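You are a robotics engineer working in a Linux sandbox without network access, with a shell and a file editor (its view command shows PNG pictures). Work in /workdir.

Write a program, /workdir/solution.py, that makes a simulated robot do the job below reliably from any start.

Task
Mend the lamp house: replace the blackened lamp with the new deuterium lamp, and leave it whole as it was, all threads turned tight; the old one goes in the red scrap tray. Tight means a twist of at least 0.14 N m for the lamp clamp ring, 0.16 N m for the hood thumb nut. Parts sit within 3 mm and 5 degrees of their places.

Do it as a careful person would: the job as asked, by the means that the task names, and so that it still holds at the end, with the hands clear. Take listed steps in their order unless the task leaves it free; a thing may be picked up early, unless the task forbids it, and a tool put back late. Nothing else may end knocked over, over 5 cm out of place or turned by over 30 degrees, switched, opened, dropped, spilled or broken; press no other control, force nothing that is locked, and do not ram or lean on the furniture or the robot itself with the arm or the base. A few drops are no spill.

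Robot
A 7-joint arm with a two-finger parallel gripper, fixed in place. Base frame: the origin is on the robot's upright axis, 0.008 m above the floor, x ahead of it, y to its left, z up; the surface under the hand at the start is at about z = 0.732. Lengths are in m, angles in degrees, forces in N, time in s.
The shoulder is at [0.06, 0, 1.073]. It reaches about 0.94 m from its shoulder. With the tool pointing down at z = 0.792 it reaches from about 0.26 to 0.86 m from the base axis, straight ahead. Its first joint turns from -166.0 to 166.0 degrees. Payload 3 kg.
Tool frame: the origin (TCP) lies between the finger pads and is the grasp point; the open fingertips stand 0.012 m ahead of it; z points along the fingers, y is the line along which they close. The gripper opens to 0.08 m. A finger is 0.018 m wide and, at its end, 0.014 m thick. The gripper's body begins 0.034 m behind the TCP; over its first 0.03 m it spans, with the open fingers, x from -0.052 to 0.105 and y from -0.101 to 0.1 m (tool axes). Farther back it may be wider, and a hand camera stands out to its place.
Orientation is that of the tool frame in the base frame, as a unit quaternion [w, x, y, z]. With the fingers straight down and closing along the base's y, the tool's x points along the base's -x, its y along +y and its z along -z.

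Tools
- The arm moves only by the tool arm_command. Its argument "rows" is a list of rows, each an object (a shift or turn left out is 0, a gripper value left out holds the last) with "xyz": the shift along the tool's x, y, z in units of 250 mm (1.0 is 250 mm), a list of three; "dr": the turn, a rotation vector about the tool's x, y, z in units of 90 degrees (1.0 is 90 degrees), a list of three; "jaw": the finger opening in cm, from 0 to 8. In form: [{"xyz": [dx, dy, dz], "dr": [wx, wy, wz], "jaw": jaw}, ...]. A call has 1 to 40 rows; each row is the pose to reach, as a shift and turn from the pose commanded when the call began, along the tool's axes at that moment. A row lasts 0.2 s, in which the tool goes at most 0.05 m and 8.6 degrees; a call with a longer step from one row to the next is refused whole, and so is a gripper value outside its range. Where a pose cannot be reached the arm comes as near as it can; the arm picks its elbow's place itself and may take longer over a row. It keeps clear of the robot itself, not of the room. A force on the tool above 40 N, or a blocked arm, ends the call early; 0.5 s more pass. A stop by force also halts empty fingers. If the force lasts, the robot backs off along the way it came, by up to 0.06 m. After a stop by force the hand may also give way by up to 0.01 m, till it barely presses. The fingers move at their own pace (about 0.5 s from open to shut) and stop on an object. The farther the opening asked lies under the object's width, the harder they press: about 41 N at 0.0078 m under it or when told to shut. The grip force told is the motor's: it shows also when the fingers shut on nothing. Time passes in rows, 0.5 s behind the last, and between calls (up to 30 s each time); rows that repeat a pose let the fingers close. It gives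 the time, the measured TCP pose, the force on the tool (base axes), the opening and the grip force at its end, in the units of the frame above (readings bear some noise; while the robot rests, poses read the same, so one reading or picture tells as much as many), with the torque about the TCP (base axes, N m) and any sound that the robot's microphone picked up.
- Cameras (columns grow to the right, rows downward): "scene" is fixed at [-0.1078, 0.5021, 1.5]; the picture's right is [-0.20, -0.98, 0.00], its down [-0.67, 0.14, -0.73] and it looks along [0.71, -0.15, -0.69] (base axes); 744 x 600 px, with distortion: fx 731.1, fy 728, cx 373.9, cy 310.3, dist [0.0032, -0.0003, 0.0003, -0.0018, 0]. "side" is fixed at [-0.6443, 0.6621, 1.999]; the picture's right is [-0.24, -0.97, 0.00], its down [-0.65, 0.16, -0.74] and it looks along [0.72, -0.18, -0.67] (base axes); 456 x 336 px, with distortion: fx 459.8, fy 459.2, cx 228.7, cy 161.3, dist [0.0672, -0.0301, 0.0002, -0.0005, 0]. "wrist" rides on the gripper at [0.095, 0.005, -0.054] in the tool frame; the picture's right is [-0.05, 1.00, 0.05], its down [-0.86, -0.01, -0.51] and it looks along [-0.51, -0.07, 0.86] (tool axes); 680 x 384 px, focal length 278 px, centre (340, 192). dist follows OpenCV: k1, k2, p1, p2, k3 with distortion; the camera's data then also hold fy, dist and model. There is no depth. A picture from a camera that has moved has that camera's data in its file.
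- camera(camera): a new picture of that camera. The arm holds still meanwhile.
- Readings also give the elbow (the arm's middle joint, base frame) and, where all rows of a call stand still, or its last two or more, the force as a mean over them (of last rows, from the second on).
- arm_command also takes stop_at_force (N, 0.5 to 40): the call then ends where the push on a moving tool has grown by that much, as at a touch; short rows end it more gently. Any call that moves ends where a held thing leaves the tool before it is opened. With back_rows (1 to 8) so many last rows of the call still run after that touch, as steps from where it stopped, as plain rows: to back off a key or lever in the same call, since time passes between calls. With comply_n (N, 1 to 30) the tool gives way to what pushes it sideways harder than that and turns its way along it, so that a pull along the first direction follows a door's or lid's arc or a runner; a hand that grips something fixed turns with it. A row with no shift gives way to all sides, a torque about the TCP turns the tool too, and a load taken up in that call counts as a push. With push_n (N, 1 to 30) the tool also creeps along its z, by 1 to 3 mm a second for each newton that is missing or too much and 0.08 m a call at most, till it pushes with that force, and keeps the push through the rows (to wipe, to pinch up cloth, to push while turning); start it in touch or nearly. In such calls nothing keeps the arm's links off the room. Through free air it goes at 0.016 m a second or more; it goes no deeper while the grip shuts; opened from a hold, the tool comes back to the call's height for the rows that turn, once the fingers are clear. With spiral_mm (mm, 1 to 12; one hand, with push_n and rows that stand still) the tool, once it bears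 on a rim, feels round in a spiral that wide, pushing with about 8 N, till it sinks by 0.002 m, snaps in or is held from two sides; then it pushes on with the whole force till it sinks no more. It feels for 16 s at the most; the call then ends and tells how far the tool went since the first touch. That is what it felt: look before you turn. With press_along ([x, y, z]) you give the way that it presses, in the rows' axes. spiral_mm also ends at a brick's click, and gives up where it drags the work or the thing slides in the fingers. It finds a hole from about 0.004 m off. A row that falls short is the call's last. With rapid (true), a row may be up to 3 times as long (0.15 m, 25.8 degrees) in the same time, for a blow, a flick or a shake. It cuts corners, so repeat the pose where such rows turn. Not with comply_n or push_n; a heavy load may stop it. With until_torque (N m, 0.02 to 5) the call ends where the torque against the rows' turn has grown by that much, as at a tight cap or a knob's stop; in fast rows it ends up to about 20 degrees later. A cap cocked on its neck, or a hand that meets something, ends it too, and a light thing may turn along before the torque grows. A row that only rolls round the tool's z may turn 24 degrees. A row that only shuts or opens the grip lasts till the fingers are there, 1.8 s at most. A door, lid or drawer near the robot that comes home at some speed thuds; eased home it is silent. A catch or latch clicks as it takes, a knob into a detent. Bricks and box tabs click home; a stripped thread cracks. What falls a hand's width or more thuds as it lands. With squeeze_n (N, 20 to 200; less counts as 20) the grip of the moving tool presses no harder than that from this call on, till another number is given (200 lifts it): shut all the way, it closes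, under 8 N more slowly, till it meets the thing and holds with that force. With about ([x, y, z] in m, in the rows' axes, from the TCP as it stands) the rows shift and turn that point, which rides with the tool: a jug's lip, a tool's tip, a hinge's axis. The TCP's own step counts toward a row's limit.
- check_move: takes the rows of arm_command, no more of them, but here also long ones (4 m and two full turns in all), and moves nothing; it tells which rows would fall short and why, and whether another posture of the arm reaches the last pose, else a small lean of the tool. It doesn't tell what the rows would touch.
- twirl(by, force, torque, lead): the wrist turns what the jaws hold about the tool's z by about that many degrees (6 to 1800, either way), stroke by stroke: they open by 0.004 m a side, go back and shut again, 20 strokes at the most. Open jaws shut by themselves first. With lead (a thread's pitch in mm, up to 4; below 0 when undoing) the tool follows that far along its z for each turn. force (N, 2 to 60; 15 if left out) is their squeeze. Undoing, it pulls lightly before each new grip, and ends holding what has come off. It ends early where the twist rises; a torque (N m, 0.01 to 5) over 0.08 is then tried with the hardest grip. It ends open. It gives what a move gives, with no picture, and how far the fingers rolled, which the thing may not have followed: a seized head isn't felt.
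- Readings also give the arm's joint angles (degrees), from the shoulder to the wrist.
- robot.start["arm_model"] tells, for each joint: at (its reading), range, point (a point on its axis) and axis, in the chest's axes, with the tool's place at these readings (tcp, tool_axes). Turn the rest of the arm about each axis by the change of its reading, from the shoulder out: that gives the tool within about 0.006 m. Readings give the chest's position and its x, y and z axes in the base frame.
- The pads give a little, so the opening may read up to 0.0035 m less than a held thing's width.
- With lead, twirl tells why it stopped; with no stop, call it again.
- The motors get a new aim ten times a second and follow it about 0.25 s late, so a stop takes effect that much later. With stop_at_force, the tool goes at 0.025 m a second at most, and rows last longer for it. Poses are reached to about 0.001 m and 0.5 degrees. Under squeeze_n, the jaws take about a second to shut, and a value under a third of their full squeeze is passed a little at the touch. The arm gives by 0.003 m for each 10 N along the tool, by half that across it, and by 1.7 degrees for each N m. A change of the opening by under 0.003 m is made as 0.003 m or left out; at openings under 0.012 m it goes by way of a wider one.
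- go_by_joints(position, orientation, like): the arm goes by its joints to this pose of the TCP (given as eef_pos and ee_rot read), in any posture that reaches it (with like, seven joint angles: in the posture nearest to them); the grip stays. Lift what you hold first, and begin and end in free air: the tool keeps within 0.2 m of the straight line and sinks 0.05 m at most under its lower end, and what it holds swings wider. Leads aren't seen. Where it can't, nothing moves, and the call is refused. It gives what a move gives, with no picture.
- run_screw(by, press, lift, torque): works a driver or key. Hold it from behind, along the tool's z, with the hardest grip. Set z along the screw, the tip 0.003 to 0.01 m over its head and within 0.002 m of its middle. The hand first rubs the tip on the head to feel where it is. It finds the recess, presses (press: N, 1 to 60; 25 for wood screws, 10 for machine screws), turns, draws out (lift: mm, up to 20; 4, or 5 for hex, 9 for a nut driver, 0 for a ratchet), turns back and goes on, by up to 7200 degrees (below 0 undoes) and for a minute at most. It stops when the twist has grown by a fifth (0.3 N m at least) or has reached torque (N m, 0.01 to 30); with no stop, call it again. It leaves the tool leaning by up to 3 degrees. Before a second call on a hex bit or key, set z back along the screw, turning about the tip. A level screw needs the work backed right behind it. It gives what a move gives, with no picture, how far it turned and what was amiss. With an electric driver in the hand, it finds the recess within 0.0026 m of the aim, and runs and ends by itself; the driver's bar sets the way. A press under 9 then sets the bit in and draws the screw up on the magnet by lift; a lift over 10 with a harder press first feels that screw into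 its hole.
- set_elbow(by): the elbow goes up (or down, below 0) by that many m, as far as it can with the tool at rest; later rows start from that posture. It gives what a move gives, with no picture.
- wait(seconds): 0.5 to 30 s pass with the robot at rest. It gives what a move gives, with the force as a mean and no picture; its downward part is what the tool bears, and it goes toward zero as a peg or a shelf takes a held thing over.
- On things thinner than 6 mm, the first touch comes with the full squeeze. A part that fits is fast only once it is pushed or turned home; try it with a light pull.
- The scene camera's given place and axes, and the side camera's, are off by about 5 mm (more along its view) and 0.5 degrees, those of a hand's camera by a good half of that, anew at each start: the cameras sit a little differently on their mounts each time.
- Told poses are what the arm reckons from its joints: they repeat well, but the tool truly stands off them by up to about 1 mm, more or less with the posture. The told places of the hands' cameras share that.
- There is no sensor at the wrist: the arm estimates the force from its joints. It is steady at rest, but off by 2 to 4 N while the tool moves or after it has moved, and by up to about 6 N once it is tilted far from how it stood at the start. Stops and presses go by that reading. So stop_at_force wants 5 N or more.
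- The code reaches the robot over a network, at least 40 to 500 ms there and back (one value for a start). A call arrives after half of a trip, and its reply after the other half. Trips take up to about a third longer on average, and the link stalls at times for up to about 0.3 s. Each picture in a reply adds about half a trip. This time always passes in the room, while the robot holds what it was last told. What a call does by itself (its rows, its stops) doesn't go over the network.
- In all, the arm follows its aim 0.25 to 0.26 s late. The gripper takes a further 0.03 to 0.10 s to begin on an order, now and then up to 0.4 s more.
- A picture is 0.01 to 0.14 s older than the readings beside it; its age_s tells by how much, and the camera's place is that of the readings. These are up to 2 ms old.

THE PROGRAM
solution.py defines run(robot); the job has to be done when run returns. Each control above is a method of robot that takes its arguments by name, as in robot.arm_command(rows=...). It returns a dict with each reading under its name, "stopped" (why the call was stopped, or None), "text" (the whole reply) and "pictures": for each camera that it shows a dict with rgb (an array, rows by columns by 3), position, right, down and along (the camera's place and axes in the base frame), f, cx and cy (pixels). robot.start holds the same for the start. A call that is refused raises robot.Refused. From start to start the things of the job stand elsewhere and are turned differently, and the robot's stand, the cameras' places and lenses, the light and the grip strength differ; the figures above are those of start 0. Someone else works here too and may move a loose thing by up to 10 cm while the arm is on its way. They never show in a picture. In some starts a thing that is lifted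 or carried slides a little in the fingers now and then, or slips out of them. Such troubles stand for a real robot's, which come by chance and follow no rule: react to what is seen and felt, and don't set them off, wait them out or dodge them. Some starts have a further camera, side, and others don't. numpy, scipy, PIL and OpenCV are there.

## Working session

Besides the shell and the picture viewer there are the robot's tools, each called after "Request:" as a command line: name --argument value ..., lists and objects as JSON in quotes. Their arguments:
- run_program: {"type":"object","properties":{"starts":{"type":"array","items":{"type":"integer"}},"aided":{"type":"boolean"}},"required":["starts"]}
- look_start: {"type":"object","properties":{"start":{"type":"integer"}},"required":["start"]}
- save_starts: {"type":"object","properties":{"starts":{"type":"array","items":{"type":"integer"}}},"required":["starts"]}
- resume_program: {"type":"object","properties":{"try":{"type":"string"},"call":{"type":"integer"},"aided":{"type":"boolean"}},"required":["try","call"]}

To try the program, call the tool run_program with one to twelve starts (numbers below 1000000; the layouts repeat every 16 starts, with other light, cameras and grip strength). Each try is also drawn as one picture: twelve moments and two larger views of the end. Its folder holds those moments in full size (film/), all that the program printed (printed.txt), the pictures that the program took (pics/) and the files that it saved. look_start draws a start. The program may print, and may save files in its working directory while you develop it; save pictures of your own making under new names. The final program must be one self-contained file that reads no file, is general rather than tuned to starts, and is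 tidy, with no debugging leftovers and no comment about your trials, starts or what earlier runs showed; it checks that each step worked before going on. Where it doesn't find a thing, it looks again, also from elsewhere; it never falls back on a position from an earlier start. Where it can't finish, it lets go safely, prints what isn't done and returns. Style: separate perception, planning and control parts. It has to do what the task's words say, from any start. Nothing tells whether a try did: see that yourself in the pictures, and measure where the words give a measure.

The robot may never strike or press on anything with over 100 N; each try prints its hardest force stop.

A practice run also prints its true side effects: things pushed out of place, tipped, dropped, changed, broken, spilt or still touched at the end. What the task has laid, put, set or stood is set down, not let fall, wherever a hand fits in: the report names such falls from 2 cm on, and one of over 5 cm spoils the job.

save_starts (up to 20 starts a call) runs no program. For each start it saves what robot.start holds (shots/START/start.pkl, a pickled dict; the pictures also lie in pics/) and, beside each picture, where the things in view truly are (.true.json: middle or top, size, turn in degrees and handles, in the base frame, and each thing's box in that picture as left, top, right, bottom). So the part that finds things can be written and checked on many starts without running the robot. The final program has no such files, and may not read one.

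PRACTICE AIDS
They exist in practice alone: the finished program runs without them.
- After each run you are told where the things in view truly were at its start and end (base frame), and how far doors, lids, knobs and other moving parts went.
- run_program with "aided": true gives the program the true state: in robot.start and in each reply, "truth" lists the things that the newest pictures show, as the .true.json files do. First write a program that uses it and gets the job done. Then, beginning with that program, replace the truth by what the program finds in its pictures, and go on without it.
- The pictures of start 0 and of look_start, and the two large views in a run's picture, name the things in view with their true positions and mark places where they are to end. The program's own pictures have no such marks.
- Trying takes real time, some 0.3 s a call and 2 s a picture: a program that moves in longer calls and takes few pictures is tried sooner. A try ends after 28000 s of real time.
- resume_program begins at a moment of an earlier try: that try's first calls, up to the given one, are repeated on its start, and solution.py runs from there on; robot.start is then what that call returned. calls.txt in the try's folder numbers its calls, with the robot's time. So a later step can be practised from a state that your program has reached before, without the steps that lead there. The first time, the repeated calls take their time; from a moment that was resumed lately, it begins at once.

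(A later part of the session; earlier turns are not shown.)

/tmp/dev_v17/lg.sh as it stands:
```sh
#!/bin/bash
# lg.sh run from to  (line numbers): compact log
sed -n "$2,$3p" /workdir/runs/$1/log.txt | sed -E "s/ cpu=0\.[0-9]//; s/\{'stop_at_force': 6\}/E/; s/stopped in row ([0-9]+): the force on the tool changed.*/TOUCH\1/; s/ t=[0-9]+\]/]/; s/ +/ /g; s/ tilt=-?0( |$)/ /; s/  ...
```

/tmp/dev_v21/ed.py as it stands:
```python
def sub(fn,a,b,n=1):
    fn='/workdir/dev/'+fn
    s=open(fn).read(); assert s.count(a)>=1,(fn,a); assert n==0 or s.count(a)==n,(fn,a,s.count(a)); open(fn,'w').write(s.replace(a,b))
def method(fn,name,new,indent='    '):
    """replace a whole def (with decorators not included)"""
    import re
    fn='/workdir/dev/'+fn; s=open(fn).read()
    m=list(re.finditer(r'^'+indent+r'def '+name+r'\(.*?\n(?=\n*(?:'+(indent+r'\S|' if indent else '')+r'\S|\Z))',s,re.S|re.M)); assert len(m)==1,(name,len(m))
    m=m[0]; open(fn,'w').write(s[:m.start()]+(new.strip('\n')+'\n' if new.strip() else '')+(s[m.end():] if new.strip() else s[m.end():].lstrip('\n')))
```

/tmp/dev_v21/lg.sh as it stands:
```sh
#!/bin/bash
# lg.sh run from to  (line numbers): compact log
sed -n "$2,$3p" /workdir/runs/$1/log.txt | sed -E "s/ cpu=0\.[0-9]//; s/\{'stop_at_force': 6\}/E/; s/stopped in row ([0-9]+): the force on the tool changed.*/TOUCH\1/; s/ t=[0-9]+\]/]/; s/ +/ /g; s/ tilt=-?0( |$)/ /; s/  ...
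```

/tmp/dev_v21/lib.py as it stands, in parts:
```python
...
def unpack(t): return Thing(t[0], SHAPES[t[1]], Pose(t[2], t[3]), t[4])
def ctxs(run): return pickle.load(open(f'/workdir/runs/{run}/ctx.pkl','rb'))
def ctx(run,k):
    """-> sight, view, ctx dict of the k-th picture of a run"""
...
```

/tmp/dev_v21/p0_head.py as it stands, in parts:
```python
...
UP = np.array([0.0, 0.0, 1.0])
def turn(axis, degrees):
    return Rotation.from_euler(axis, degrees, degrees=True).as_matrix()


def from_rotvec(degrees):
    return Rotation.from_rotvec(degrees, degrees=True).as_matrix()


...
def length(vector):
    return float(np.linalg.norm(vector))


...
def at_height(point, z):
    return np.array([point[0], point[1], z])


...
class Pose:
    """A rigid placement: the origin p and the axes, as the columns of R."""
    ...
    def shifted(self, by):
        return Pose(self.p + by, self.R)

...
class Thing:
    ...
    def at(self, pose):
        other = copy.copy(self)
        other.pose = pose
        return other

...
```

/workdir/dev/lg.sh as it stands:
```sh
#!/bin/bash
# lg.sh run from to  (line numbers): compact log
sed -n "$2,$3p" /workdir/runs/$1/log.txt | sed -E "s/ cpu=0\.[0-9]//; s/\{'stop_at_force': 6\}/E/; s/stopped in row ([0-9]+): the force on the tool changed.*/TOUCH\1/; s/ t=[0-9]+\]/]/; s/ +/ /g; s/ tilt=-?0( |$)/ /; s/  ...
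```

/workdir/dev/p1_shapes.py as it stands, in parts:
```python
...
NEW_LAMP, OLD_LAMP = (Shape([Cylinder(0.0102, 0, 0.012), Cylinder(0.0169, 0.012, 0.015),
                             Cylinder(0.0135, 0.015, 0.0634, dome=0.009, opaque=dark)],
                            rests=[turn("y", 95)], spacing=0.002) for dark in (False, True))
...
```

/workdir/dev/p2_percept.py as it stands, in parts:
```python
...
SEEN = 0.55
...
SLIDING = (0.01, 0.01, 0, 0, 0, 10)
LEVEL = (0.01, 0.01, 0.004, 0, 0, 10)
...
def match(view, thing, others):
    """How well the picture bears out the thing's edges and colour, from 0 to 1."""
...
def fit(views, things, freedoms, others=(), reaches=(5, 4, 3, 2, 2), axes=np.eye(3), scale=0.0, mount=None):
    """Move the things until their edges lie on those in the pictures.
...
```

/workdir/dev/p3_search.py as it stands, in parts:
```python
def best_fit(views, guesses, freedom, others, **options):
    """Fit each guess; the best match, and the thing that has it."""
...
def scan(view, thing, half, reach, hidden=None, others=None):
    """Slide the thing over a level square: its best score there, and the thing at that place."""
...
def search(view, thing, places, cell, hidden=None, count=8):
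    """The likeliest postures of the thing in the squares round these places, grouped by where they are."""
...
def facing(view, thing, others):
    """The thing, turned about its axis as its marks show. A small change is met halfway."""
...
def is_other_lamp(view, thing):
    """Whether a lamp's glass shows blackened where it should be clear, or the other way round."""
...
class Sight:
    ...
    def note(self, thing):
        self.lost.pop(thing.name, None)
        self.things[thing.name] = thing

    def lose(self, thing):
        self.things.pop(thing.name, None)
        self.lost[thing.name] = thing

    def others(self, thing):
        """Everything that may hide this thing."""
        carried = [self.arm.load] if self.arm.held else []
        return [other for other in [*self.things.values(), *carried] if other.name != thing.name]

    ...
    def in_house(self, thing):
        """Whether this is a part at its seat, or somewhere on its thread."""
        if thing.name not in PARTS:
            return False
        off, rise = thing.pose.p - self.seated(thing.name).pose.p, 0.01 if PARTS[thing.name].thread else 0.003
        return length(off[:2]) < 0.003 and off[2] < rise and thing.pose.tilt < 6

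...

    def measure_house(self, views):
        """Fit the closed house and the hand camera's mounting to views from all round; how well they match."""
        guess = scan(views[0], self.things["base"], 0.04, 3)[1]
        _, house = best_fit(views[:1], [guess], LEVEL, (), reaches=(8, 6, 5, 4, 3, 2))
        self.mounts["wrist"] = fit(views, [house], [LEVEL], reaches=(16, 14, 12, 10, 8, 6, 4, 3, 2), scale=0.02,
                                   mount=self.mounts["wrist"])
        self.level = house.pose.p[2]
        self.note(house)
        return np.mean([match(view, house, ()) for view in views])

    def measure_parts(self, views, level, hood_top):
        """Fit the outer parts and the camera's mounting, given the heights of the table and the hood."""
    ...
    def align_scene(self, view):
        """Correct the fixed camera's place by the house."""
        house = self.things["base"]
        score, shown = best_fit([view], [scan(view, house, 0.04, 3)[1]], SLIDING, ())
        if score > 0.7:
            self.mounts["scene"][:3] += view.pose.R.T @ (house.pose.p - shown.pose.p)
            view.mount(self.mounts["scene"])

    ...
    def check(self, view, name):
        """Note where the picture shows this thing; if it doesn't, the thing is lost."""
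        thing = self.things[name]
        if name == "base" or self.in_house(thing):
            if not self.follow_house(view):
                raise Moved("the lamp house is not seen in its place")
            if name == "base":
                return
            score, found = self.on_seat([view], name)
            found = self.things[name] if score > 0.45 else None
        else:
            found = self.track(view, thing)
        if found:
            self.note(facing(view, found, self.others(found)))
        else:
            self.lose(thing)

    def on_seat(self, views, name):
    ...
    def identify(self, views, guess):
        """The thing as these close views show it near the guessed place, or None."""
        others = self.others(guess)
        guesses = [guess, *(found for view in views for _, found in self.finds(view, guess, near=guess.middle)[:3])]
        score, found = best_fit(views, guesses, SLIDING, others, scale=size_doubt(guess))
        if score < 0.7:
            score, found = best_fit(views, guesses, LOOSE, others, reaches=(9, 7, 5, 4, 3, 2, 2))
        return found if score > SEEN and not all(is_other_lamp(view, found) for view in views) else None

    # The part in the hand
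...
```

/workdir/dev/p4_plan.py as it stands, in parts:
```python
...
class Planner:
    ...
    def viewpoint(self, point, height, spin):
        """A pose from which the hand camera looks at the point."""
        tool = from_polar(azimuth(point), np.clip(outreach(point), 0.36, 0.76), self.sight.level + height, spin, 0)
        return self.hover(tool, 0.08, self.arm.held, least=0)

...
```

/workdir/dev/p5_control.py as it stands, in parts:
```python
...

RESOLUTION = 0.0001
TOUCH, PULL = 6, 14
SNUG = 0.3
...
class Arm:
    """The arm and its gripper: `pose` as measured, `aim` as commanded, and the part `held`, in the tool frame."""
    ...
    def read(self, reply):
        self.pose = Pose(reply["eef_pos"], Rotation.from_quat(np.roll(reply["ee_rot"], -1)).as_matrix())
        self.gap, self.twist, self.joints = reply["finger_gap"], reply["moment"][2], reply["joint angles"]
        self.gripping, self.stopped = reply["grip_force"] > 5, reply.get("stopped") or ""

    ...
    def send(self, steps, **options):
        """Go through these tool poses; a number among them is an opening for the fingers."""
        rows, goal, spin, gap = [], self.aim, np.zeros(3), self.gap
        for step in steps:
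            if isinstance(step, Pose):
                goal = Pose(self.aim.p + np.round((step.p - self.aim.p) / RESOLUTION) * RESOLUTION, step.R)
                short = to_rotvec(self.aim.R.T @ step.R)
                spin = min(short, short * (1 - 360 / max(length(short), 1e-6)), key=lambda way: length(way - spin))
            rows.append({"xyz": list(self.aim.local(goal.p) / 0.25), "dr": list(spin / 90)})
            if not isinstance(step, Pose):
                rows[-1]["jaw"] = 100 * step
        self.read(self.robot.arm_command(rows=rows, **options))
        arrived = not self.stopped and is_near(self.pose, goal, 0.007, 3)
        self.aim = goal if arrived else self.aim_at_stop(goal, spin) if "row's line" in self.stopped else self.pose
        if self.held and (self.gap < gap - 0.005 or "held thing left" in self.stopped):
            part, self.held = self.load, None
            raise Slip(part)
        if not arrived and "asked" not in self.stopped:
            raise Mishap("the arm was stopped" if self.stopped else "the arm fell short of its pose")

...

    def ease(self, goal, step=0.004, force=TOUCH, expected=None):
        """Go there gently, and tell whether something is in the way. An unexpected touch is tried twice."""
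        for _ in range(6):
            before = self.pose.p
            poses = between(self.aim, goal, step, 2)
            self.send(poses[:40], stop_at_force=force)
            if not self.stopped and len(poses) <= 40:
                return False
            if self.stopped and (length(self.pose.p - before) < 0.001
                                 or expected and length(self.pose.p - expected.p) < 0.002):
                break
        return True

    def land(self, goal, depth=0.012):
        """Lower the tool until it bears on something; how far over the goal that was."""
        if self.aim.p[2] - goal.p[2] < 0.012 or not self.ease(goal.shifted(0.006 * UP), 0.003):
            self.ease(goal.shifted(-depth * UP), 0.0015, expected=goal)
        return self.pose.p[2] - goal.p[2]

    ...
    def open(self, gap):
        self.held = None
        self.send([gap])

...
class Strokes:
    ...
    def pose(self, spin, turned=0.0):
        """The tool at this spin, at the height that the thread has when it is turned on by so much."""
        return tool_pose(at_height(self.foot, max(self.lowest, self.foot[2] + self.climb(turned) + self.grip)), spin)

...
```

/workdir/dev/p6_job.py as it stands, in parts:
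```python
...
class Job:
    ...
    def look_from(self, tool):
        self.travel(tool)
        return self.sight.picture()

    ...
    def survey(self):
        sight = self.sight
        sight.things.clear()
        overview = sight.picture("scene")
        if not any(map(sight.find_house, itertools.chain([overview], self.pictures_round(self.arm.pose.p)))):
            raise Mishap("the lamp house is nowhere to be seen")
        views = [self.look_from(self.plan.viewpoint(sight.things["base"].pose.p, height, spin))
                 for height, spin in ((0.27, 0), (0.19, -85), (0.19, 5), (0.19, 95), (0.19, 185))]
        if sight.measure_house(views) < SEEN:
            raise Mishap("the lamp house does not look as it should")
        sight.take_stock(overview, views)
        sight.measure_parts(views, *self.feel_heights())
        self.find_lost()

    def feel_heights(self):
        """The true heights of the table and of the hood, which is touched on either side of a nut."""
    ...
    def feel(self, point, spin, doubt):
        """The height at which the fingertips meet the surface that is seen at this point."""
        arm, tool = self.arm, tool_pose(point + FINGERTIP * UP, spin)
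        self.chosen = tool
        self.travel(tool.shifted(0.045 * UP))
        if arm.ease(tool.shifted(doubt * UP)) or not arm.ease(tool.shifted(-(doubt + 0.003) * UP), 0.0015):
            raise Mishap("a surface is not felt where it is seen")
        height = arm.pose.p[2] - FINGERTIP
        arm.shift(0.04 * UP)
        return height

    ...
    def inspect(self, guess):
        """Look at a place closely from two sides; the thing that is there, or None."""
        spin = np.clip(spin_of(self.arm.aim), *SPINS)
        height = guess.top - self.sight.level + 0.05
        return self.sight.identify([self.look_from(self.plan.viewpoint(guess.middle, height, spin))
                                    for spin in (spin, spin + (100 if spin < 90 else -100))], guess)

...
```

View /tmp/a.png

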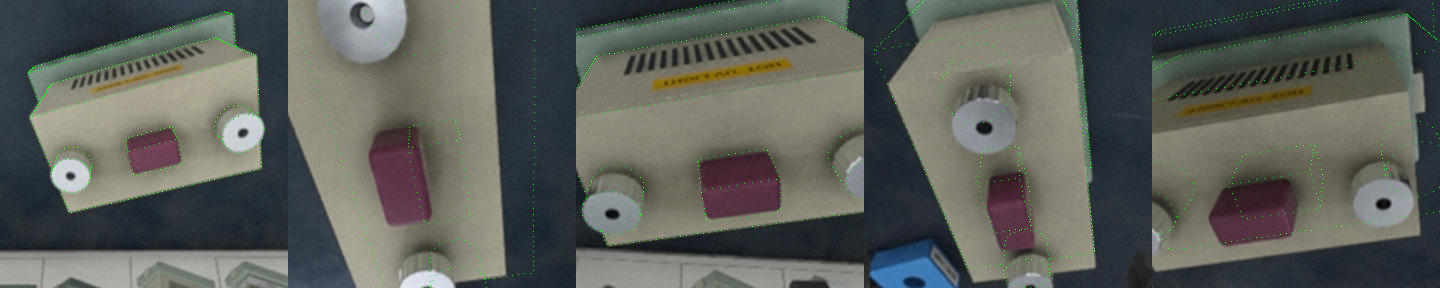

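```bash
cd /workdir && cat > /tmp/e.py <<'E'
exec(open('/workdir/dev/ed.py').read())
sub('p3_search.py','''        """Fit the closed house and the hand camera's mounting to views from all round; how well they match."""
        guess = scan(views[0], self.things["base"], 0.04, 3)[1]
        _, house = best_fit(views[:1], [guess], LEVEL, (), reaches=(8, 6, 5, 4, 3, 2))
        self.mounts["wrist"] = fit(views, [house], [LEVEL], reaches=(16, 14, 12, 10, 8, 6, 4, 3, 2), scale=0.02,
                                   mount=self.mounts["wrist"])
        self.level = house.pose.p[2]
        self.note(house)
        return np.mean([match(view, house, ()) for view in views])
''','''        """Fit the closed house and the hand camera's mounting to views from all round; whether all bear that out.

        The first guess is what the views agree on when each is taken by itself.
        """
        singles = [self.sight_house(view) for view in views]
        rows = [score ** 4 * np.hstack([np.eye(3), -view.pose.R]) for view, (score, _) in zip(views, singles)]
        places = [score ** 4 * house.pose.p for score, house in singles]
        place, shift = np.split(np.linalg.lstsq(np.vstack([*rows, 0.05 * np.eye(6)[3:]]),
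                                                np.hstack([*places, np.zeros(3)]), rcond=None)[0], 2)
        house = max(singles, key=lambda find: find[0])[1]
        house.pose = Pose(place, house.pose.R)
        mount = fit(views, [house], [(0.01, 0.01, 0.02, 0, 0, 10)], reaches=(12, 10, 8, 6, 4, 3, 2, 2), scale=0.02,
                    mount=self.mounts["wrist"] + np.append(shift, np.zeros(3)))
        if min(match(view, house, ()) for view in views) < SEEN:
            return False
        self.mounts["wrist"], self.level = mount, house.pose.p[2]
        self.note(house)
        return True
''')
sub('p3_search.py','''    def measure_house(self, views):''','''    def sight_house(self, view):
        """The match and the place of the closed house in this picture, given roughly where it is."""
        house = self.things["base"]
        guesses = [scan(view, house.at(house.pose @ Pose(rise * UP, turn("z", yaw))), 0.06, 5)[1]
                   for rise in (-0.008, 0.008) for yaw in (-2, 2)]
        return best_fit([view], guesses, LEVEL, (), reaches=(10, 8, 6, 4, 3, 2))

    def measure_house(self, views):''')
sub('p3_search.py','''[scan(view, house, 0.04, 3)[1]], SLIDING, ())''','''[scan(view, house, 0.08, 3)[1]], SLIDING, ())''')
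sub('p6_job.py','''        views = [self.look_from(self.plan.viewpoint(sight.things["base"].pose.p, height, spin))
                 for height, spin in ((0.27, 0), (0.19, -85), (0.19, 5), (0.19, 95), (0.19, 185))]
        if sight.measure_house(views) < SEEN:
''','''        views = [self.look_from(self.plan.viewpoint(sight.things["base"].pose.p, height, spin))
                 for height, spin in ((0.27, 0), (0.19, -85), (0.19, 5), (0.19, 95), (0.19, 185))]
        if not sight.measure_house(views):
''')
E
python3 /tmp/e.py; cat > /tmp/t15.py <<'E'
exec(open('/workdir/dev/lib.py').read())
half=int(sys.argv[1]); rng=np.random.default_rng(half); R={0:[],1:[]}
for d in sorted(glob.glob('/workdir/runs/02[123]_*'))[half::2]:
    run=d.split('/')[-1]; C=ctxs(run)
    if run=='023_start131': continue
    lev=C[12]['level'] if len(C)>30 else .749; true=unpack([t for t in C[12]['things'] if t[0]=='base'][0]).pose.p if len(C)>30 else np.array([.385,.557,.749])
    for mode in (0,1,1,1):
        V=[ctx(run,k)[1] for k in range(1,6)]; S=ctx(run,5)[0]; h=S.things['base']; off0=length((h.pose.p-true)[:2])
        if mode:
            e=Pose(rng.normal(size=3)*.003,from_rotvec(rng.normal(size=3)*.3))
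            for v in V: v.told=v.told@e; v.mount(np.zeros(6))
            a=rng.uniform(0,360); h.pose=Pose(at_height(true,h.pose.p[2])+turn('z',a)[:,0]*.04,turn('z',rng.normal()*1.5)@h.pose.R)
        t0=time.time(); ok=S.measure_house(V); dt=time.time()-t0
        R[mode].append((ok,min(match(v,S.things['base'],()) for v in V),(S.level-lev)*1e3,length((S.things['base'].pose.p-true)[:2])*1e3,off0*1e3,dt))
        if not ok: print('FAIL',run,mode)
for m,r in R.items():
    r=np.array(r,float); print(m,len(r),'ok',r[:,0].sum(),'minscore',r[:,1].min().round(2),'level err',r[:,2].std().round(1),r[:,2].min().round(1),r[:,2].max().round(1),'xy',r[:,3].max().round(1),'scene off',np.sort(r[:,4])[-3:].round(),'cpu',r[:,5].mean().round(1))
E
(python3 /tmp/t15.py 0 > /tmp/f1.txt 2>&1 & python3 /tmp/t15.py 1 > /tmp/f2.txt 2>&1 & wait); cat /tmp/f1.txt /tmp/f2.txt; for r in runs/02[123]_*; do grep -m2 " feel " $r/log.txt | python3 -c "
import sys,re
print(*[round((float(re.search(r'-> (\S+)',l)[1])-float(re.search(r'(\S+)\s*\] ',l[l.index('feel'):])[1]))*1e3) for l in sys.stdin],sep='/',end=' ')"; done
```

```text
0 17 ok 17.0 minscore 0.86 level err 2.7 -6.7 3.0 xy 0.6 scene off [12. 15. 18.] cpu 0.8
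1 51 ok 51.0 minscore 0.86 level err 3.9 -12.2 6.8 xy 0.6 scene off [18. 18. 18.] cpu 0.8
0 18 ok 18.0 minscore 0.84 level err 3.1 -5.8 5.1 xy 0.9 scene off [23. 33. 44.] cpu 0.8
1 54 ok 54.0 minscore 0.83 level err 4.3 -9.2 12.0 xy 1.0 scene off [44. 44. 44.] cpu 0.8
3/0 -7/-1 3/-2 1/-1 2/-1 5/-1 1/-1 -2/-1 -5/-1 -2/-1 -1/0 -1/-2 0/-2 3/-1 1/0 0/-1 4/-1 -4/-1 -1/-1 2/-1 4/-1 -5/-1 3/-1 -6/0 2/-1 1/-1  -7/-2 2/-1 0/-1 6/-2  3/-1 2/-1 1/0 4/-1 
```

```bash
cd /workdir && sed -i 's/turn("z", yaw))), 0.06, 5)\[1\]/turn("z", yaw))), 0.08, 5)[1]/' dev/p3_search.py
grep -n "TEXT\|MISHAP\|STEP [56]" runs/023_start143/log.txt | cut -c1-40; n=$(grep -n "TEXT" runs/023_start143/log.txt | head -1 | cut -d: -f1); dev/lg.sh 023_start143 $((n-6)) $((n-1)) 130; grep TEXT runs/023_start143/log.txt | cut -c1-520; grep -m1 "leeway clamp" runs/023_start143/log.txt
```

```text
206:[129 t=270] STEP 5 take off the clam
335:[244 t=462]    TEXT clock: 461.7 | e
337:[244 t=462]   land [167.3 495.1 759.
338:[244 t=462]   park MISHAP the arm wa
344:[249 t=469]    TEXT clock: 469.2 | e
346:[249 t=469]   land [207.3 415.1 759.
347:[249 t=469]   park MISHAP the arm wa
359:[257 t=481] STEP 5 take off the clam
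360:[257 t=481] STEP 6 put the old lamp 
[240] PIC 24 wrist new lamp:true-est=[20 -21 15] tilt 0/95 dyaw -26 clamp ring:true-est=[0 0 0] tilt 0/0
[240] pick clamp ring -> None cpu=2.6
[240] parking clamp ring@[0.0 0.0 20.5] yaw=-120.0 tilt=180.0 -> [167.3 495.1 759.4] spin=-45 
[241] . 14 [166.4 495.6 779.3] spin=-45 e=[-0.9 0.5 -0.2] F=[0.7 -0.1 -0.1] Mz=0.02 gap=42.9 g=34.8 
[242] PIC 25 wrist new lamp:true-est=[20 -21 15] tilt 0/95 dyaw -26 clamp ring:true-est=[1 0 0] tilt 0/0
[243] . 5 E [167.1 495.1 764.9] spin=-45 e=[-0.2 -0.0 -0.5] F=[1.5 0.5 -1.2] Mz=0.07 gap=42.9 g=35.4 
[244 t=462]    TEXT clock: 461.7 | eef_pos: [0.1667, 0.4951, 0.759] | ee_rot: [-0.001, -0.281, 0.96, 0.003] | wrist_force: [0.4, 0.2, 0.0] | moment: [-0.02, -0.05, 0.05] | finger_gap: 0.0429 | grip_force: 35.0 | joint angles: [83.9, 29.4, -4.8, 133.6, 8.6, 17.1, 38.8] | elbow: [0.0909, 0.2251, 1.3079] | joints allow a turn about the tool's z of: [110.0, -300.0] | chest position: [0.0001, -0.0, 1.073] | chest axes: [[1.0, 0.0, 0.0], [0.0, 1.0, 0.0], [0.0, 0.0, 1.0]] | stops so far: 1, the hardest at 40 N | stopped i
[249 t=469]    TEXT clock: 469.2 | eef_pos: [0.2072, 0.4149, 0.7592] | ee_rot: [0.001, -0.221, 0.975, -0.001] | wrist_force: [0.0, 0.1, -0.3] | moment: [0.12, 0.0, 0.12] | finger_gap: 0.0429 | grip_force: 35.0 | joint angles: [78.2, 23.9, -5.5, 145.8, 10.7, 10.8, 37.2] | elbow: [0.1091, 0.197, 1.3288] | joints allow a turn about the tool's z of: [120.0, -300.0] | chest position: [0.0001, -0.0, 1.073] | chest axes: [[1.0, 0.0, 0.0], [0.0, 1.0, 0.0001], [0.0, -0.0001, 1.0]] | stops so far: 2, the hardest at 40 N | st
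[129 t=270]   leeway clamp ring@[407.1 654.8 778.5] yaw=-36.0 tilt=0.0 -> (0.8011, (-70, -38)) cpu=0.6
```

```bash
cd /workdir && grep TEXT runs/023_start143/log.txt | cut -c500-900; dev/lg.sh 023_start143 336 358 150 | grep -v TEXT; grep -E "land|feel" runs/023_start143/log.txt | head -8 | cut -c1-110;  grep -h "TOUCH\|force on the tool changed" runs/023_start143/log.txt | head -8 | cut -c1-140
```

```text
t at 40 N | stopped in row 7: the force on the tool passed its limit at 40 N (the readings are from after the stop); the commanded pose is now the measured one FROM [167.3 495.1 765.4] spin=-45 tilt=-0 STEPS [167.3 495.1 764.0] spin=-45 tilt=-0 [167.3 495.1 762.7] spin=-45 tilt=-0 [167.3 495.1 761.3] spin=-45 tilt=-0 [167.3 495.1 759.9] spin=-45 tilt=-0 [167.3 495.1 758.5] spin=-45 tilt=-0 [167.3 4
 hardest at 40 N | stopped in row 7: the force on the tool passed its limit at 40 N (the readings are from after the stop); the commanded pose is now the measured one FROM [207.3 415.1 765.4] spin=-45 tilt=-0 STEPS [207.3 415.1 764.0] spin=-45 tilt=-0 [207.3 415.1 762.7] spin=-45 tilt=-0 [207.3 415.1 761.3] spin=-45 tilt=-0 [207.3 415.1 759.9] spin=-45 tilt=-0 [207.3 415.1 758.5] spin=-45 tilt=-0 [
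[244] . 13 E [166.7 495.1 759.0] spin=-45 e=[0.0 0.0 0.0] F=[0.4 0.2 0.0] Mz=0.05 gap=42.9 g=35.0 stopped in row 7: the force on the tool passed its l
[244] land [167.3 495.1 759.4] spin=-45 MISHAP the arm was stopped
[244] park MISHAP the arm was stopped
[245] . 6 {'stop_at_force': 14} [167.2 495.0 779.0] spin=-45 e=[0.5 -0.1 0.0] F=[1.0 0.9 -0.7] Mz=-0.19 gap=42.9 g=35.1 
[245] parking clamp ring@[0.0 0.0 20.5] yaw=-120.0 tilt=180.0 -> [207.3 415.1 759.4] spin=-45 
[246] . 5 [207.5 415.3 779.6] spin=-45 e=[0.2 0.2 0.2] F=[0.7 -0.2 -0.9] Mz=-0.06 gap=42.9 g=35.2 
[247] PIC 26 wrist new lamp:true-est=[20 -21 15] tilt 0/95 dyaw -26 clamp ring:true-est=[0 -0 0] tilt 1/0
[248] . 5 E [207.3 414.9 765.4] spin=-45 e=[-0.0 -0.2 -0.0] F=[1.1 -0.1 -0.5] Mz=0.09 gap=42.9 g=35.2 
[249] . 13 E [207.2 414.9 759.2] spin=-45 e=[0.0 0.0 0.0] F=[0.0 0.1 -0.3] Mz=0.12 gap=42.9 g=35.0 stopped in row 7: the force on the tool passed its 
[249] land [207.3 415.1 759.4] spin=-45 MISHAP the arm was stopped
[249] park MISHAP the arm was stopped
[250] . 6 {'stop_at_force': 14} [207.2 414.9 779.0] spin=-45 e=[0.0 0.0 -0.2] F=[1.5 -0.2 -1.5] Mz=-0.18 gap=42.9 g=34.8 
[250] parking clamp ring@[0.0 0.0 20.5] yaw=-120.0 tilt=180.0 -> [287.3 355.1 759.4] spin=-45 
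[251] . 5 [287.4 355.7 779.6] spin=-45 e=[0.1 0.6 0.2] F=[0.9 0.0 -1.3] Mz=-0.05 gap=42.9 g=34.9 
[252] PIC 27 wrist new lamp:true-est=[20 -21 15] tilt 0/95 dyaw -26 clamp ring:true-est=[1 0 0] tilt 0/0
[253] . 5 E [287.3 355.5 765.3] spin=-45 e=[-0.0 0.4 -0.1] F=[1.2 -1.1 0.3] Mz=0.14 gap=42.9 g=35.0 
[254] . 13 E [288.1 355.6 759.2] spin=-45 e=[0.8 0.5 -0.0] F=[1.3 -0.5 1.8] Mz=0.14 gap=42.9 g=34.8 TOUCH8
[254] land [287.3 355.1 759.4] spin=-45 -> -0.0002
[255] . 1 [288.1 355.6 759.2] spin=-45 e=[0.8 0.5 -0.0] F=[1.5 0.0 0.5] Mz=0.1 gap=55.9 
[256] . 7 {'stop_at_force': 14} [287.1 355.0 783.5] spin=-45 e=[-0.2 -0.1 -0.7] F=[-0.3 0.8 0.3] Mz=-0.15 gap=55.9 
[257] . 1 [287.6 355.6 783.6] spin=-45 e=[0.3 0.5 -0.6] F=[0.7 -0.3 -1.1] Mz=-0.11 gap=79.9 
[257] park -> None
[19 t=38]   feel [0.30732109 0.49510949 0.7350458 ] 77.2213 0.0220 -> 0.7389 cpu=0.0
[24 t=50]   feel [0.36694161 0.68542948 0.84451672] 77.2213 0.0090 -> 0.8435 cpu=0.0
[56 t=122]   land [287.3 535.1 753.2] spin=180 tilt=0 -> -0.0003 cpu=0.0
[93 t=207]   land [487.3 455.1 753.2] spin=180 tilt=0 -> -0.0002 cpu=0.0
[110 t=238]   land [127.9 655.2 833.3] spin=105 tilt=-0 -> -0.0006 cpu=0.0
[126 t=265]   land [367.5 455.1 795.7] spin=105 tilt=-0 -> -0.0002 cpu=0.0
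[244 t=462]   land [167.3 495.1 759.4] spin=-45 tilt=-0 MISHAP the arm was stopped
[249 t=469]   land [207.3 415.1 759.4] spin=-45 tilt=-0 MISHAP the arm was stopped
[17 t=35]     . 32 {'stop_at_force': 6} [307.9 494.8 751.0] spin=77 tilt=0 e=[0.6 -0.3 -0.0] F=[0.9 0.3 0.6] Mz=-0.11 gap=40.0 g=0.0 stopped
[18 t=37]     . 20 {'stop_at_force': 6} [308.0 494.9 750.9] spin=77 tilt=0 e=[0.7 -0.2 -0.0] F=[1.3 -0.5 3.3] Mz=-0.1 gap=40.0 g=0.0 stopped
[22 t=46]     . 14 {'stop_at_force': 6} [366.9 685.8 855.5] spin=77 tilt=0 e=[-0.0 0.4 -0.0] F=[1.0 0.8 0.0] Mz=0.08 gap=40.0 g=0.0 stopped 
[23 t=48]     . 8 {'stop_at_force': 6} [367.0 685.8 855.5] spin=77 tilt=0 e=[0.1 0.4 0.0] F=[0.7 0.1 0.7] Mz=0.07 gap=40.0 g=0.0 stopped in 
[56 t=122]     . 12 {'stop_at_force': 6} [287.4 535.1 752.9] spin=180 tilt=0 e=[0.1 -0.0 -0.0] F=[0.7 0.5 2.3] Mz=-0.08 gap=22.6 g=35.2 stop
[93 t=207]     . 12 {'stop_at_force': 6} [487.8 455.6 753.0] spin=180 tilt=0 e=[0.5 0.5 -0.0] F=[-0.3 0.8 0.5] Mz=-0.02 gap=22.2 g=35.3 stop
[110 t=238]     . 12 {'stop_at_force': 6} [128.1 655.7 832.7] spin=105 tilt=-0 e=[0.1 0.5 -0.0] F=[1.4 2.2 -1.3] Mz=-0.12 gap=16.8 g=34.6 st
[126 t=265]     . 13 {'stop_at_force': 6} [367.2 454.9 795.5] spin=105 tilt=-0 e=[-0.2 -0.2 -0.0] F=[0.9 0.5 0.2] Mz=0.0 gap=52.8 g=29.0 sto
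```

```bash
cd /workdir && cat > /tmp/e.py <<'E'
exec(open('/workdir/dev/ed.py').read())
sub('p5_control.py','''        if not arrived and "asked" not in self.stopped:
''','''        if not (arrived or "asked" in self.stopped or "stop_at_force" in options and "force" in self.stopped):
''')
sub('p5_control.py','''self.ease(goal.shifted(-depth * UP), 0.0015, expected=goal)''','''self.ease(goal.shifted(-depth * UP), CREEP, expected=goal)''')
sub('p5_control.py','''self.ease(goal.shifted(0.006 * UP), 0.003)''','''self.ease(goal.shifted(0.006 * UP), 2 * CREEP)''')
sub('p5_control.py','''RESOLUTION = 0.0001
''','''RESOLUTION, CREEP = 0.0001, 0.001
''')
sub('p5_control.py','''    def ease(self, goal, step=0.004,''','''    def ease(self, goal, step=3 * CREEP,''')
sub('p5_control.py','''        for _ in range(6):
            before = self.pose.p''','''        for _ in range(8):
            before = self.pose.p''')
sub('p6_job.py','''* UP), 0.0015):''','''* UP), CREEP):''')
sub('p6_job.py','''        sight.measure_parts(views, *self.feel_heights())
''','''        sight.measure_parts(views, *self.feel_heights())
        if lamp := sight.things.get("new lamp"):
            sight.update(lamp, self.inspect(lamp))
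''')
sub('p6_job.py','''        height = guess.top - self.sight.level + 0.05''','''        height = max(guess.top, guess.bottom + guess.height) - self.sight.level + 0.05''')
sub('p3_search.py','''    def others(self, thing):''','''    def update(self, thing, found):
        if found:
            self.note(found)
        else:
            self.lose(thing)

    def others(self, thing):''')
sub('p3_search.py','''        if found:
            self.note(facing(view, found, self.others(found)))
        else:
            self.lose(thing)
''','''        self.update(thing, found and facing(view, found, self.others(found)))
''')
sub('p3_search.py','''        return found if score > SEEN and not all(is_other_lamp(view, found) for view in views) else None
''','''        alone = any(self.in_house(other) for other in others if other.shape in (OLD_LAMP, NEW_LAMP))
        return found if score > SEEN and (alone or not all(is_other_lamp(view, found) for view in views)) else None
''')
E
python3 /tmp/e.py; n=$(grep -n "slipped" runs/023_start130/log.txt | head -1 | cut -d: -f1); dev/lg.sh 023_start130 $((n-10)) $((n+42)) 150 | grep -v "leeway\|follow_house"
```

```text
[331] approach base -> [607.2 438.2 808.1] spin=-18 cpu=3.5
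[332] . 2 [607.5 438.5 883.0] spin=-18 e=[0.3 0.2 -0.1] F=[0.1 -1.2 -1.3] Mz=-0.05 gap=44.8 g=28.3 
[333] . 23 E [607.7 438.2 814.3] spin=-18 e=[0.5 -0.1 0.2] F=[1.2 -1.8 -3.3] Mz=-0.05 gap=44.8 g=28.7 
[334] . 12 E [607.4 438.4 807.6] spin=-18 e=[0.2 0.1 -0.0] F=[-0.1 -1.8 -1.6] Mz=0.01 gap=44.8 g=28.7 TOUCH6
[334] land [607.2 438.2 808.1] spin=-18 -> -0.0005
[335] . 3 [607.3 438.2 807.4] spin=-52 e=[0.1 -0.1 0.6] F=[1.6 -2.3 -0.8] Mz=-0.01 gap=44.8 g=28.4 
[336] . 2 [607.2 437.6 811.5] spin=-52 e=[0.0 0.0 0.0] F=[2.8 -3.1 -0.9] Mz=0.06 gap=29.2 stopped in row 2: the held thing left the tool; the commande
[336] catches MISHAP the clamp ring slipped out of the fingers
[336] lose clamp ring@[607.0 437.7 782.3] yaw=151.0 tilt=0.1 -> None
[337] . 13 {'stop_at_force': 14} [606.8 437.6 815.7] spin=-52 e=[-0.4 0.0 0.0] F=[2.1 -2.7 -0.7] Mz=-0.03 gap=26.5 g=30.8 TOUCH4
[338] . 12 {'stop_at_force': 14} [606.7 437.6 815.8] spin=-52 e=[-0.5 0.0 0.0] F=[0.3 -2.4 -3.6] Mz=0.01 gap=26.5 g=30.5 TOUCH4
[339] . 1 [607.1 437.5 816.5] spin=-52 e=[-0.1 -0.1 0.7] F=[1.6 -1.7 -0.4] Mz=0.11 gap=39.5 
[340] . 11 {'stop_at_force': 14} [607.4 437.1 855.8] spin=-52 e=[0.2 -0.5 0.0] F=[1.3 -1.0 -1.8] Mz=0.1 gap=39.5 
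[341] . 1 [607.4 437.1 855.5] spin=-52 e=[0.2 -0.5 -0.3] F=[1.5 -0.9 -1.8] Mz=0.1 gap=79.4 
[341] STEP 8 fit the clamp ring
[342] . 12 [607.3 437.8 983.2] spin=90 e=[0.3 0.2 0.7] F=[0.3 -2.5 -1.9] Mz=0.02 gap=79.4 
[343] PIC 49 wrist left nut:true-est=[-2 -2 0] tilt 0/0
[343] fit on_seat 0.94 clamp ring d=[-0.6 -0.3 3.1] [0.0 0.0 -0.0]
[344] . 5 [605.8 437.8 846.7] spin=90 e=[-0.6 -0.0 0.1] F=[0.6 -0.8 -0.9] Mz=-0.07 gap=79.4 
[345] PIC 50 wrist left nut:true-est=[-2 -2 0] tilt 0/0
[346] . 8 [606.7 437.8 881.8] spin=-10 e=[0.3 -0.0 0.2] F=[1.5 -0.8 -1.1] Mz=-0.02 gap=79.4 
[347] PIC 51 wrist left nut:true-est=[-2 -2 0] tilt 0/0
[347] finds clamp ring@[606.4 437.8 777.8] yaw=-39.8 tilt=0.0 -> ()
[347] finds clamp ring@[606.4 437.8 777.8] yaw=-39.8 tilt=0.0 -> ()
[347] fit identify 0.93 clamp ring d=[-0.1 -0.5 0.0] [0.0 0.0 0.0]
[347] inspect clamp ring@[606.4 437.8 777.8] yaw=-39.8 tilt=0.0 -> clamp ring@[606.3 437.3 777.8] yaw=-39.8 tilt=0.0
[347] look_for clamp ring@[607.0 437.7 782.3] yaw=151.0 tilt=0.1 -> clamp ring@[606.3 437.3 777.8] yaw=-39.8 tilt=0.0
[347] grasp clamp ring@[606.3 437.3 777.8] yaw=-39.8 tilt=0.0 [607.0 438.1 779.0] spin=-79 tilt=180 -> [606.3 437.3 800.9] spin=-34 
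[348] . 4 [606.3 437.3 835.4] spin=-34 e=[0.0 -0.0 -0.4] F=[0.7 -1.6 0.0] Mz=-0.01 gap=79.4 
[349] PIC 52 wrist left nut:true-est=[-2 -2 0] tilt 0/0
[349] fit on_seat 0.92 clamp ring d=[-0.2 -0.2 2.5] [0.0 0.0 0.0]
[349] grasp clamp ring@[605.8 436.8 777.8] yaw=-39.7 tilt=0.0 [607.0 438.1 779.0] spin=-79 tilt=180 -> [605.8 436.8 800.9] spin=-34 
[349] approach clamp ring -> [605.8 436.8 800.9] spin=-34 cpu=1.4
[350] . 2 [606.3 437.3 835.6] spin=-34 e=[0.5 0.5 -0.2] F=[0.7 -1.7 -0.1] Mz=-0.02 gap=79.4 
[351] . 1 [606.1 436.5 836.0] spin=-34 e=[0.3 -0.3 0.2] F=[1.4 -1.6 0.1] Mz=0.09 gap=59.5 
[352] . 9 E [605.7 437.3 801.0] spin=-34 e=[-0.1 0.5 0.1] F=[1.3 -0.8 -0.4] Mz=-0.01 gap=59.5 
[353] . 2 {'squeeze_n': 32} [605.5 437.1 801.1] spin=-34 e=[-0.3 0.3 0.2] F=[1.3 -0.3 -0.1] Mz=-0.04 gap=46.2 g=30.3 
[353] take_hold clamp ring [607.0 438.1 779.0] spin=-79 tilt=180 -> clamp ring@[605.8 436.8 777.8] yaw=-39.7 tilt=0.0 cpu=1.4
[354] . 5 [606.1 437.1 801.3] spin=-52 e=[0.3 0.3 0.4] F=[0.7 -1.0 -1.3] Mz=-0.13 gap=44.9 g=30.9 
[355] . 2 [606.5 437.3 801.8] spin=-16 e=[0.7 0.3 0.9] F=[-0.2 -2.4 -0.1] Mz=-0.02 gap=44.9 g=30.2 
[356] . 2 [605.7 436.8 804.9] spin=-16 e=[-0.1 -0.2 -0.9] F=[0.8 -2.2 -2.5] Mz=-0.06 gap=44.9 g=30.5 
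[356] undo -> 0.7820
[357] PIC 53 wrist clamp ring:true-est=[-1 1 1] tilt 0/0 left nut:true-est=[-2 -2 0] tilt 0/0
[357] fit learn_grip 0.82 clamp ring d=[0.0 -0.1 -0.9] [-0.0 -0.0 -0.0]
[358] . 18 {'stop_at_force': 14} [605.8 437.5 876.0] spin=-16 e=[0.0 0.5 0.2] F=[1.2 -0.5 -2.8] Mz=0.09 gap=44.9 g=30.3 
```

```bash
cd /workdir && ls dev && wc -l dev/p[0-9]_*.py && grep -n "def withdraw" -A45 dev/p5_control.py dev/p6_job.py | head -150
```

```text
build.py
debug.py
dims.py
e1.py
e10.py
e11.py
e2.py
e3.py
e4.py
e5.py
e6.py
e7.py
e8.py
e9.py
ed.py
fh.py
h1.py
hand.py
held.py
lg.sh
lib.py
mont.py
p0_head.py
p1_shapes.py
p2_percept.py
p3_search.py
p4_plan.py
p5_control.py
p6_job.py
plan_test.py
scan.py
summ.py
tools.py
tw.py
xlib.py
ylib.py
  358 dev/p0_head.py
   87 dev/p1_shapes.py
  249 dev/p2_percept.py
  422 dev/p3_search.py
  327 dev/p4_plan.py
  228 dev/p5_control.py
  339 dev/p6_job.py
 2010 total
dev/p6_job.py:213:    def withdraw(self):
dev/p6_job.py-214-        """Loosen the grip, draw the hand out into free air, and open it wide."""
dev/p6_job.py-215-        if self.arm.gripping or self.arm.held:
dev/p6_job.py-216-            self.arm.open(min(0.08, self.arm.gap + 0.013))
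dev/p6_job.py-217-        if not self.rise():
dev/p6_job.py-218-            raise Mishap("the hand is caught on its way up")
dev/p6_job.py-219-        self.arm.open(0.08)
dev/p6_job.py-220-
dev/p6_job.py-221-    def let_go(self, thing):
dev/p6_job.py-222-        """Leave the held part, which will then stand as given."""
dev/p6_job.py-223-        self.sight.note(thing)
dev/p6_job.py-224-        self.withdraw()
dev/p6_job.py-225-
dev/p6_job.py-226-    def park(self):
dev/p6_job.py-227-        """Set the held part down at a free place on the table, or else on whatever is below it."""
dev/p6_job.py-228-        sight, arm, plan = self.sight, self.arm, self.plan
dev/p6_job.py-229-        for _ in range(5):
dev/p6_job.py-230-            if not (tool := plan.parking(arm.held)):
dev/p6_job.py-231-                break
dev/p6_job.py-232-            self.chosen = tool
dev/p6_job.py-233-            view = self.look_from(plan.hover(tool, arm.gap, arm.held))
dev/p6_job.py-234-            sight.refresh(view)
dev/p6_job.py-235-            if sight.follow_grip(view) or plan.clearance(tool.shifted(0.007 * UP), arm.gap, arm.held) < 0:
dev/p6_job.py-236-                continue
dev/p6_job.py-237-            if arm.land(tool) < 0.01:
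dev/p6_job.py-238-                self.let_go(arm.load.settled(sight.level))
dev/p6_job.py-239-                return
dev/p6_job.py-240-            plan.failed.append(tool)
dev/p6_job.py-241-            arm.shift(0.02 * UP)
dev/p6_job.py-242-        arm.land(arm.aim.shifted((sight.level - arm.load.bottom) * UP))
dev/p6_job.py-243-        part = arm.load
dev/p6_job.py-244-        self.let_go(part)
dev/p6_job.py-245-        sight.lose(part)
dev/p6_job.py-246-        raise Mishap(f"there is no place for the {part.name} on the table")
dev/p6_job.py-247-
dev/p6_job.py-248-    def free_hand(self):
dev/p6_job.py-249-        """Leave the hand empty and in free air, whatever it was doing."""
dev/p6_job.py-250-        if self.arm.held:
dev/p6_job.py-251-            self.lift()
dev/p6_job.py-252-            self.park()
dev/p6_job.py-253-        elif self.arm.gap < 0.075 or self.plan.clearance(self.arm.aim, 0.08) < FREE / 2:
dev/p6_job.py-254-            self.withdraw()
dev/p6_job.py-255-        self.arm.raise_elbow()
dev/p6_job.py-256-
dev/p6_job.py-257-    def entry(self, name):
dev/p6_job.py-258-        """Where the part comes to rest when it is lowered into the house."""
```

```bash
cd /workdir && grep -n "def free_hand" -A40 dev/p6_job.py dev/p5_control.py; grep -n "withdraw\|free_hand\|Slip" dev/p5_control.py dev/p6_job.py
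```

```text
dev/p6_job.py:248:    def free_hand(self):
dev/p6_job.py-249-        """Leave the hand empty and in free air, whatever it was doing."""
dev/p6_job.py-250-        if self.arm.held:
dev/p6_job.py-251-            self.lift()
dev/p6_job.py-252-            self.park()
dev/p6_job.py-253-        elif self.arm.gap < 0.075 or self.plan.clearance(self.arm.aim, 0.08) < FREE / 2:
dev/p6_job.py-254-            self.withdraw()
dev/p6_job.py-255-        self.arm.raise_elbow()
dev/p6_job.py-256-
dev/p6_job.py-257-    def entry(self, name):
dev/p6_job.py-258-        """Where the part comes to rest when it is lowered into the house."""
dev/p6_job.py-259-        part, thread = self.sight.seated(name), PARTS[name].thread
dev/p6_job.py-260-        return part.pose.shifted((thread.top - PARTS[name].seat[2]) * part.scale * UP) if thread else part.pose
dev/p6_job.py-261-
dev/p6_job.py-262-    def landings(self, name, play):
dev/p6_job.py-263-        """Lower the held part into the house, at its place and then round it; pause whenever it gets down."""
dev/p6_job.py-264-        arm = self.arm
dev/p6_job.py-265-        tool = self.carry_to("base", partial(self.entry, name))
dev/p6_job.py-266-        rings = [turn("z", yaw)[:, 0] * radius for radius in (0.0015, 0.003) for yaw in range(0, 360, 60)]
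dev/p6_job.py-267-        for goal in [tool, *map(tool.shifted, rings)]:
dev/p6_job.py-268-            arm.move(Pose(at_height(goal.p, arm.aim.p[2]), goal.R))
dev/p6_job.py-269-            if abs(arm.land(goal)) < play:
dev/p6_job.py-270-                yield
dev/p6_job.py-271-            arm.shift(0.004 * UP)
dev/p6_job.py-272-        raise Mishap(f"the {name} does not go home")
dev/p6_job.py-273-
dev/p6_job.py-274-    def set_in(self, name):
dev/p6_job.py-275-        next(self.landings(name, 0.0022))
dev/p6_job.py-276-        self.let_go(self.sight.seated(name).turned_like(self.arm.load))
dev/p6_job.py-277-
dev/p6_job.py-278-    def screw_on(self, name):
dev/p6_job.py-279-        sight, arm = self.sight, self.arm
dev/p6_job.py-280-        for _ in self.landings(name, 0.0035):
dev/p6_job.py-281-            strokes = Strokes(arm, arm.held.at(self.entry(name)), self.plan.leeway(arm.held))
dev/p6_job.py-282-            if strokes.catches():
dev/p6_job.py-283-                break
dev/p6_job.py-284-        arm.held = None
dev/p6_job.py-285-        sight.note(sight.seated(name))
dev/p6_job.py-286-        foot = strokes.tighten()
dev/p6_job.py-287-        self.withdraw()
dev/p6_job.py-288-        if foot > sight.things[name].pose.p[2] + 0.003:
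dev/p5_control.py:61:            raise Slip(part)
dev/p6_job.py:34:                self.free_hand()
dev/p6_job.py:43:                if isinstance(trouble, Slip):
dev/p6_job.py:213:    def withdraw(self):
dev/p6_job.py:224:        self.withdraw()
dev/p6_job.py:248:    def free_hand(self):
dev/p6_job.py:254:            self.withdraw()
dev/p6_job.py:287:        self.withdraw()
```

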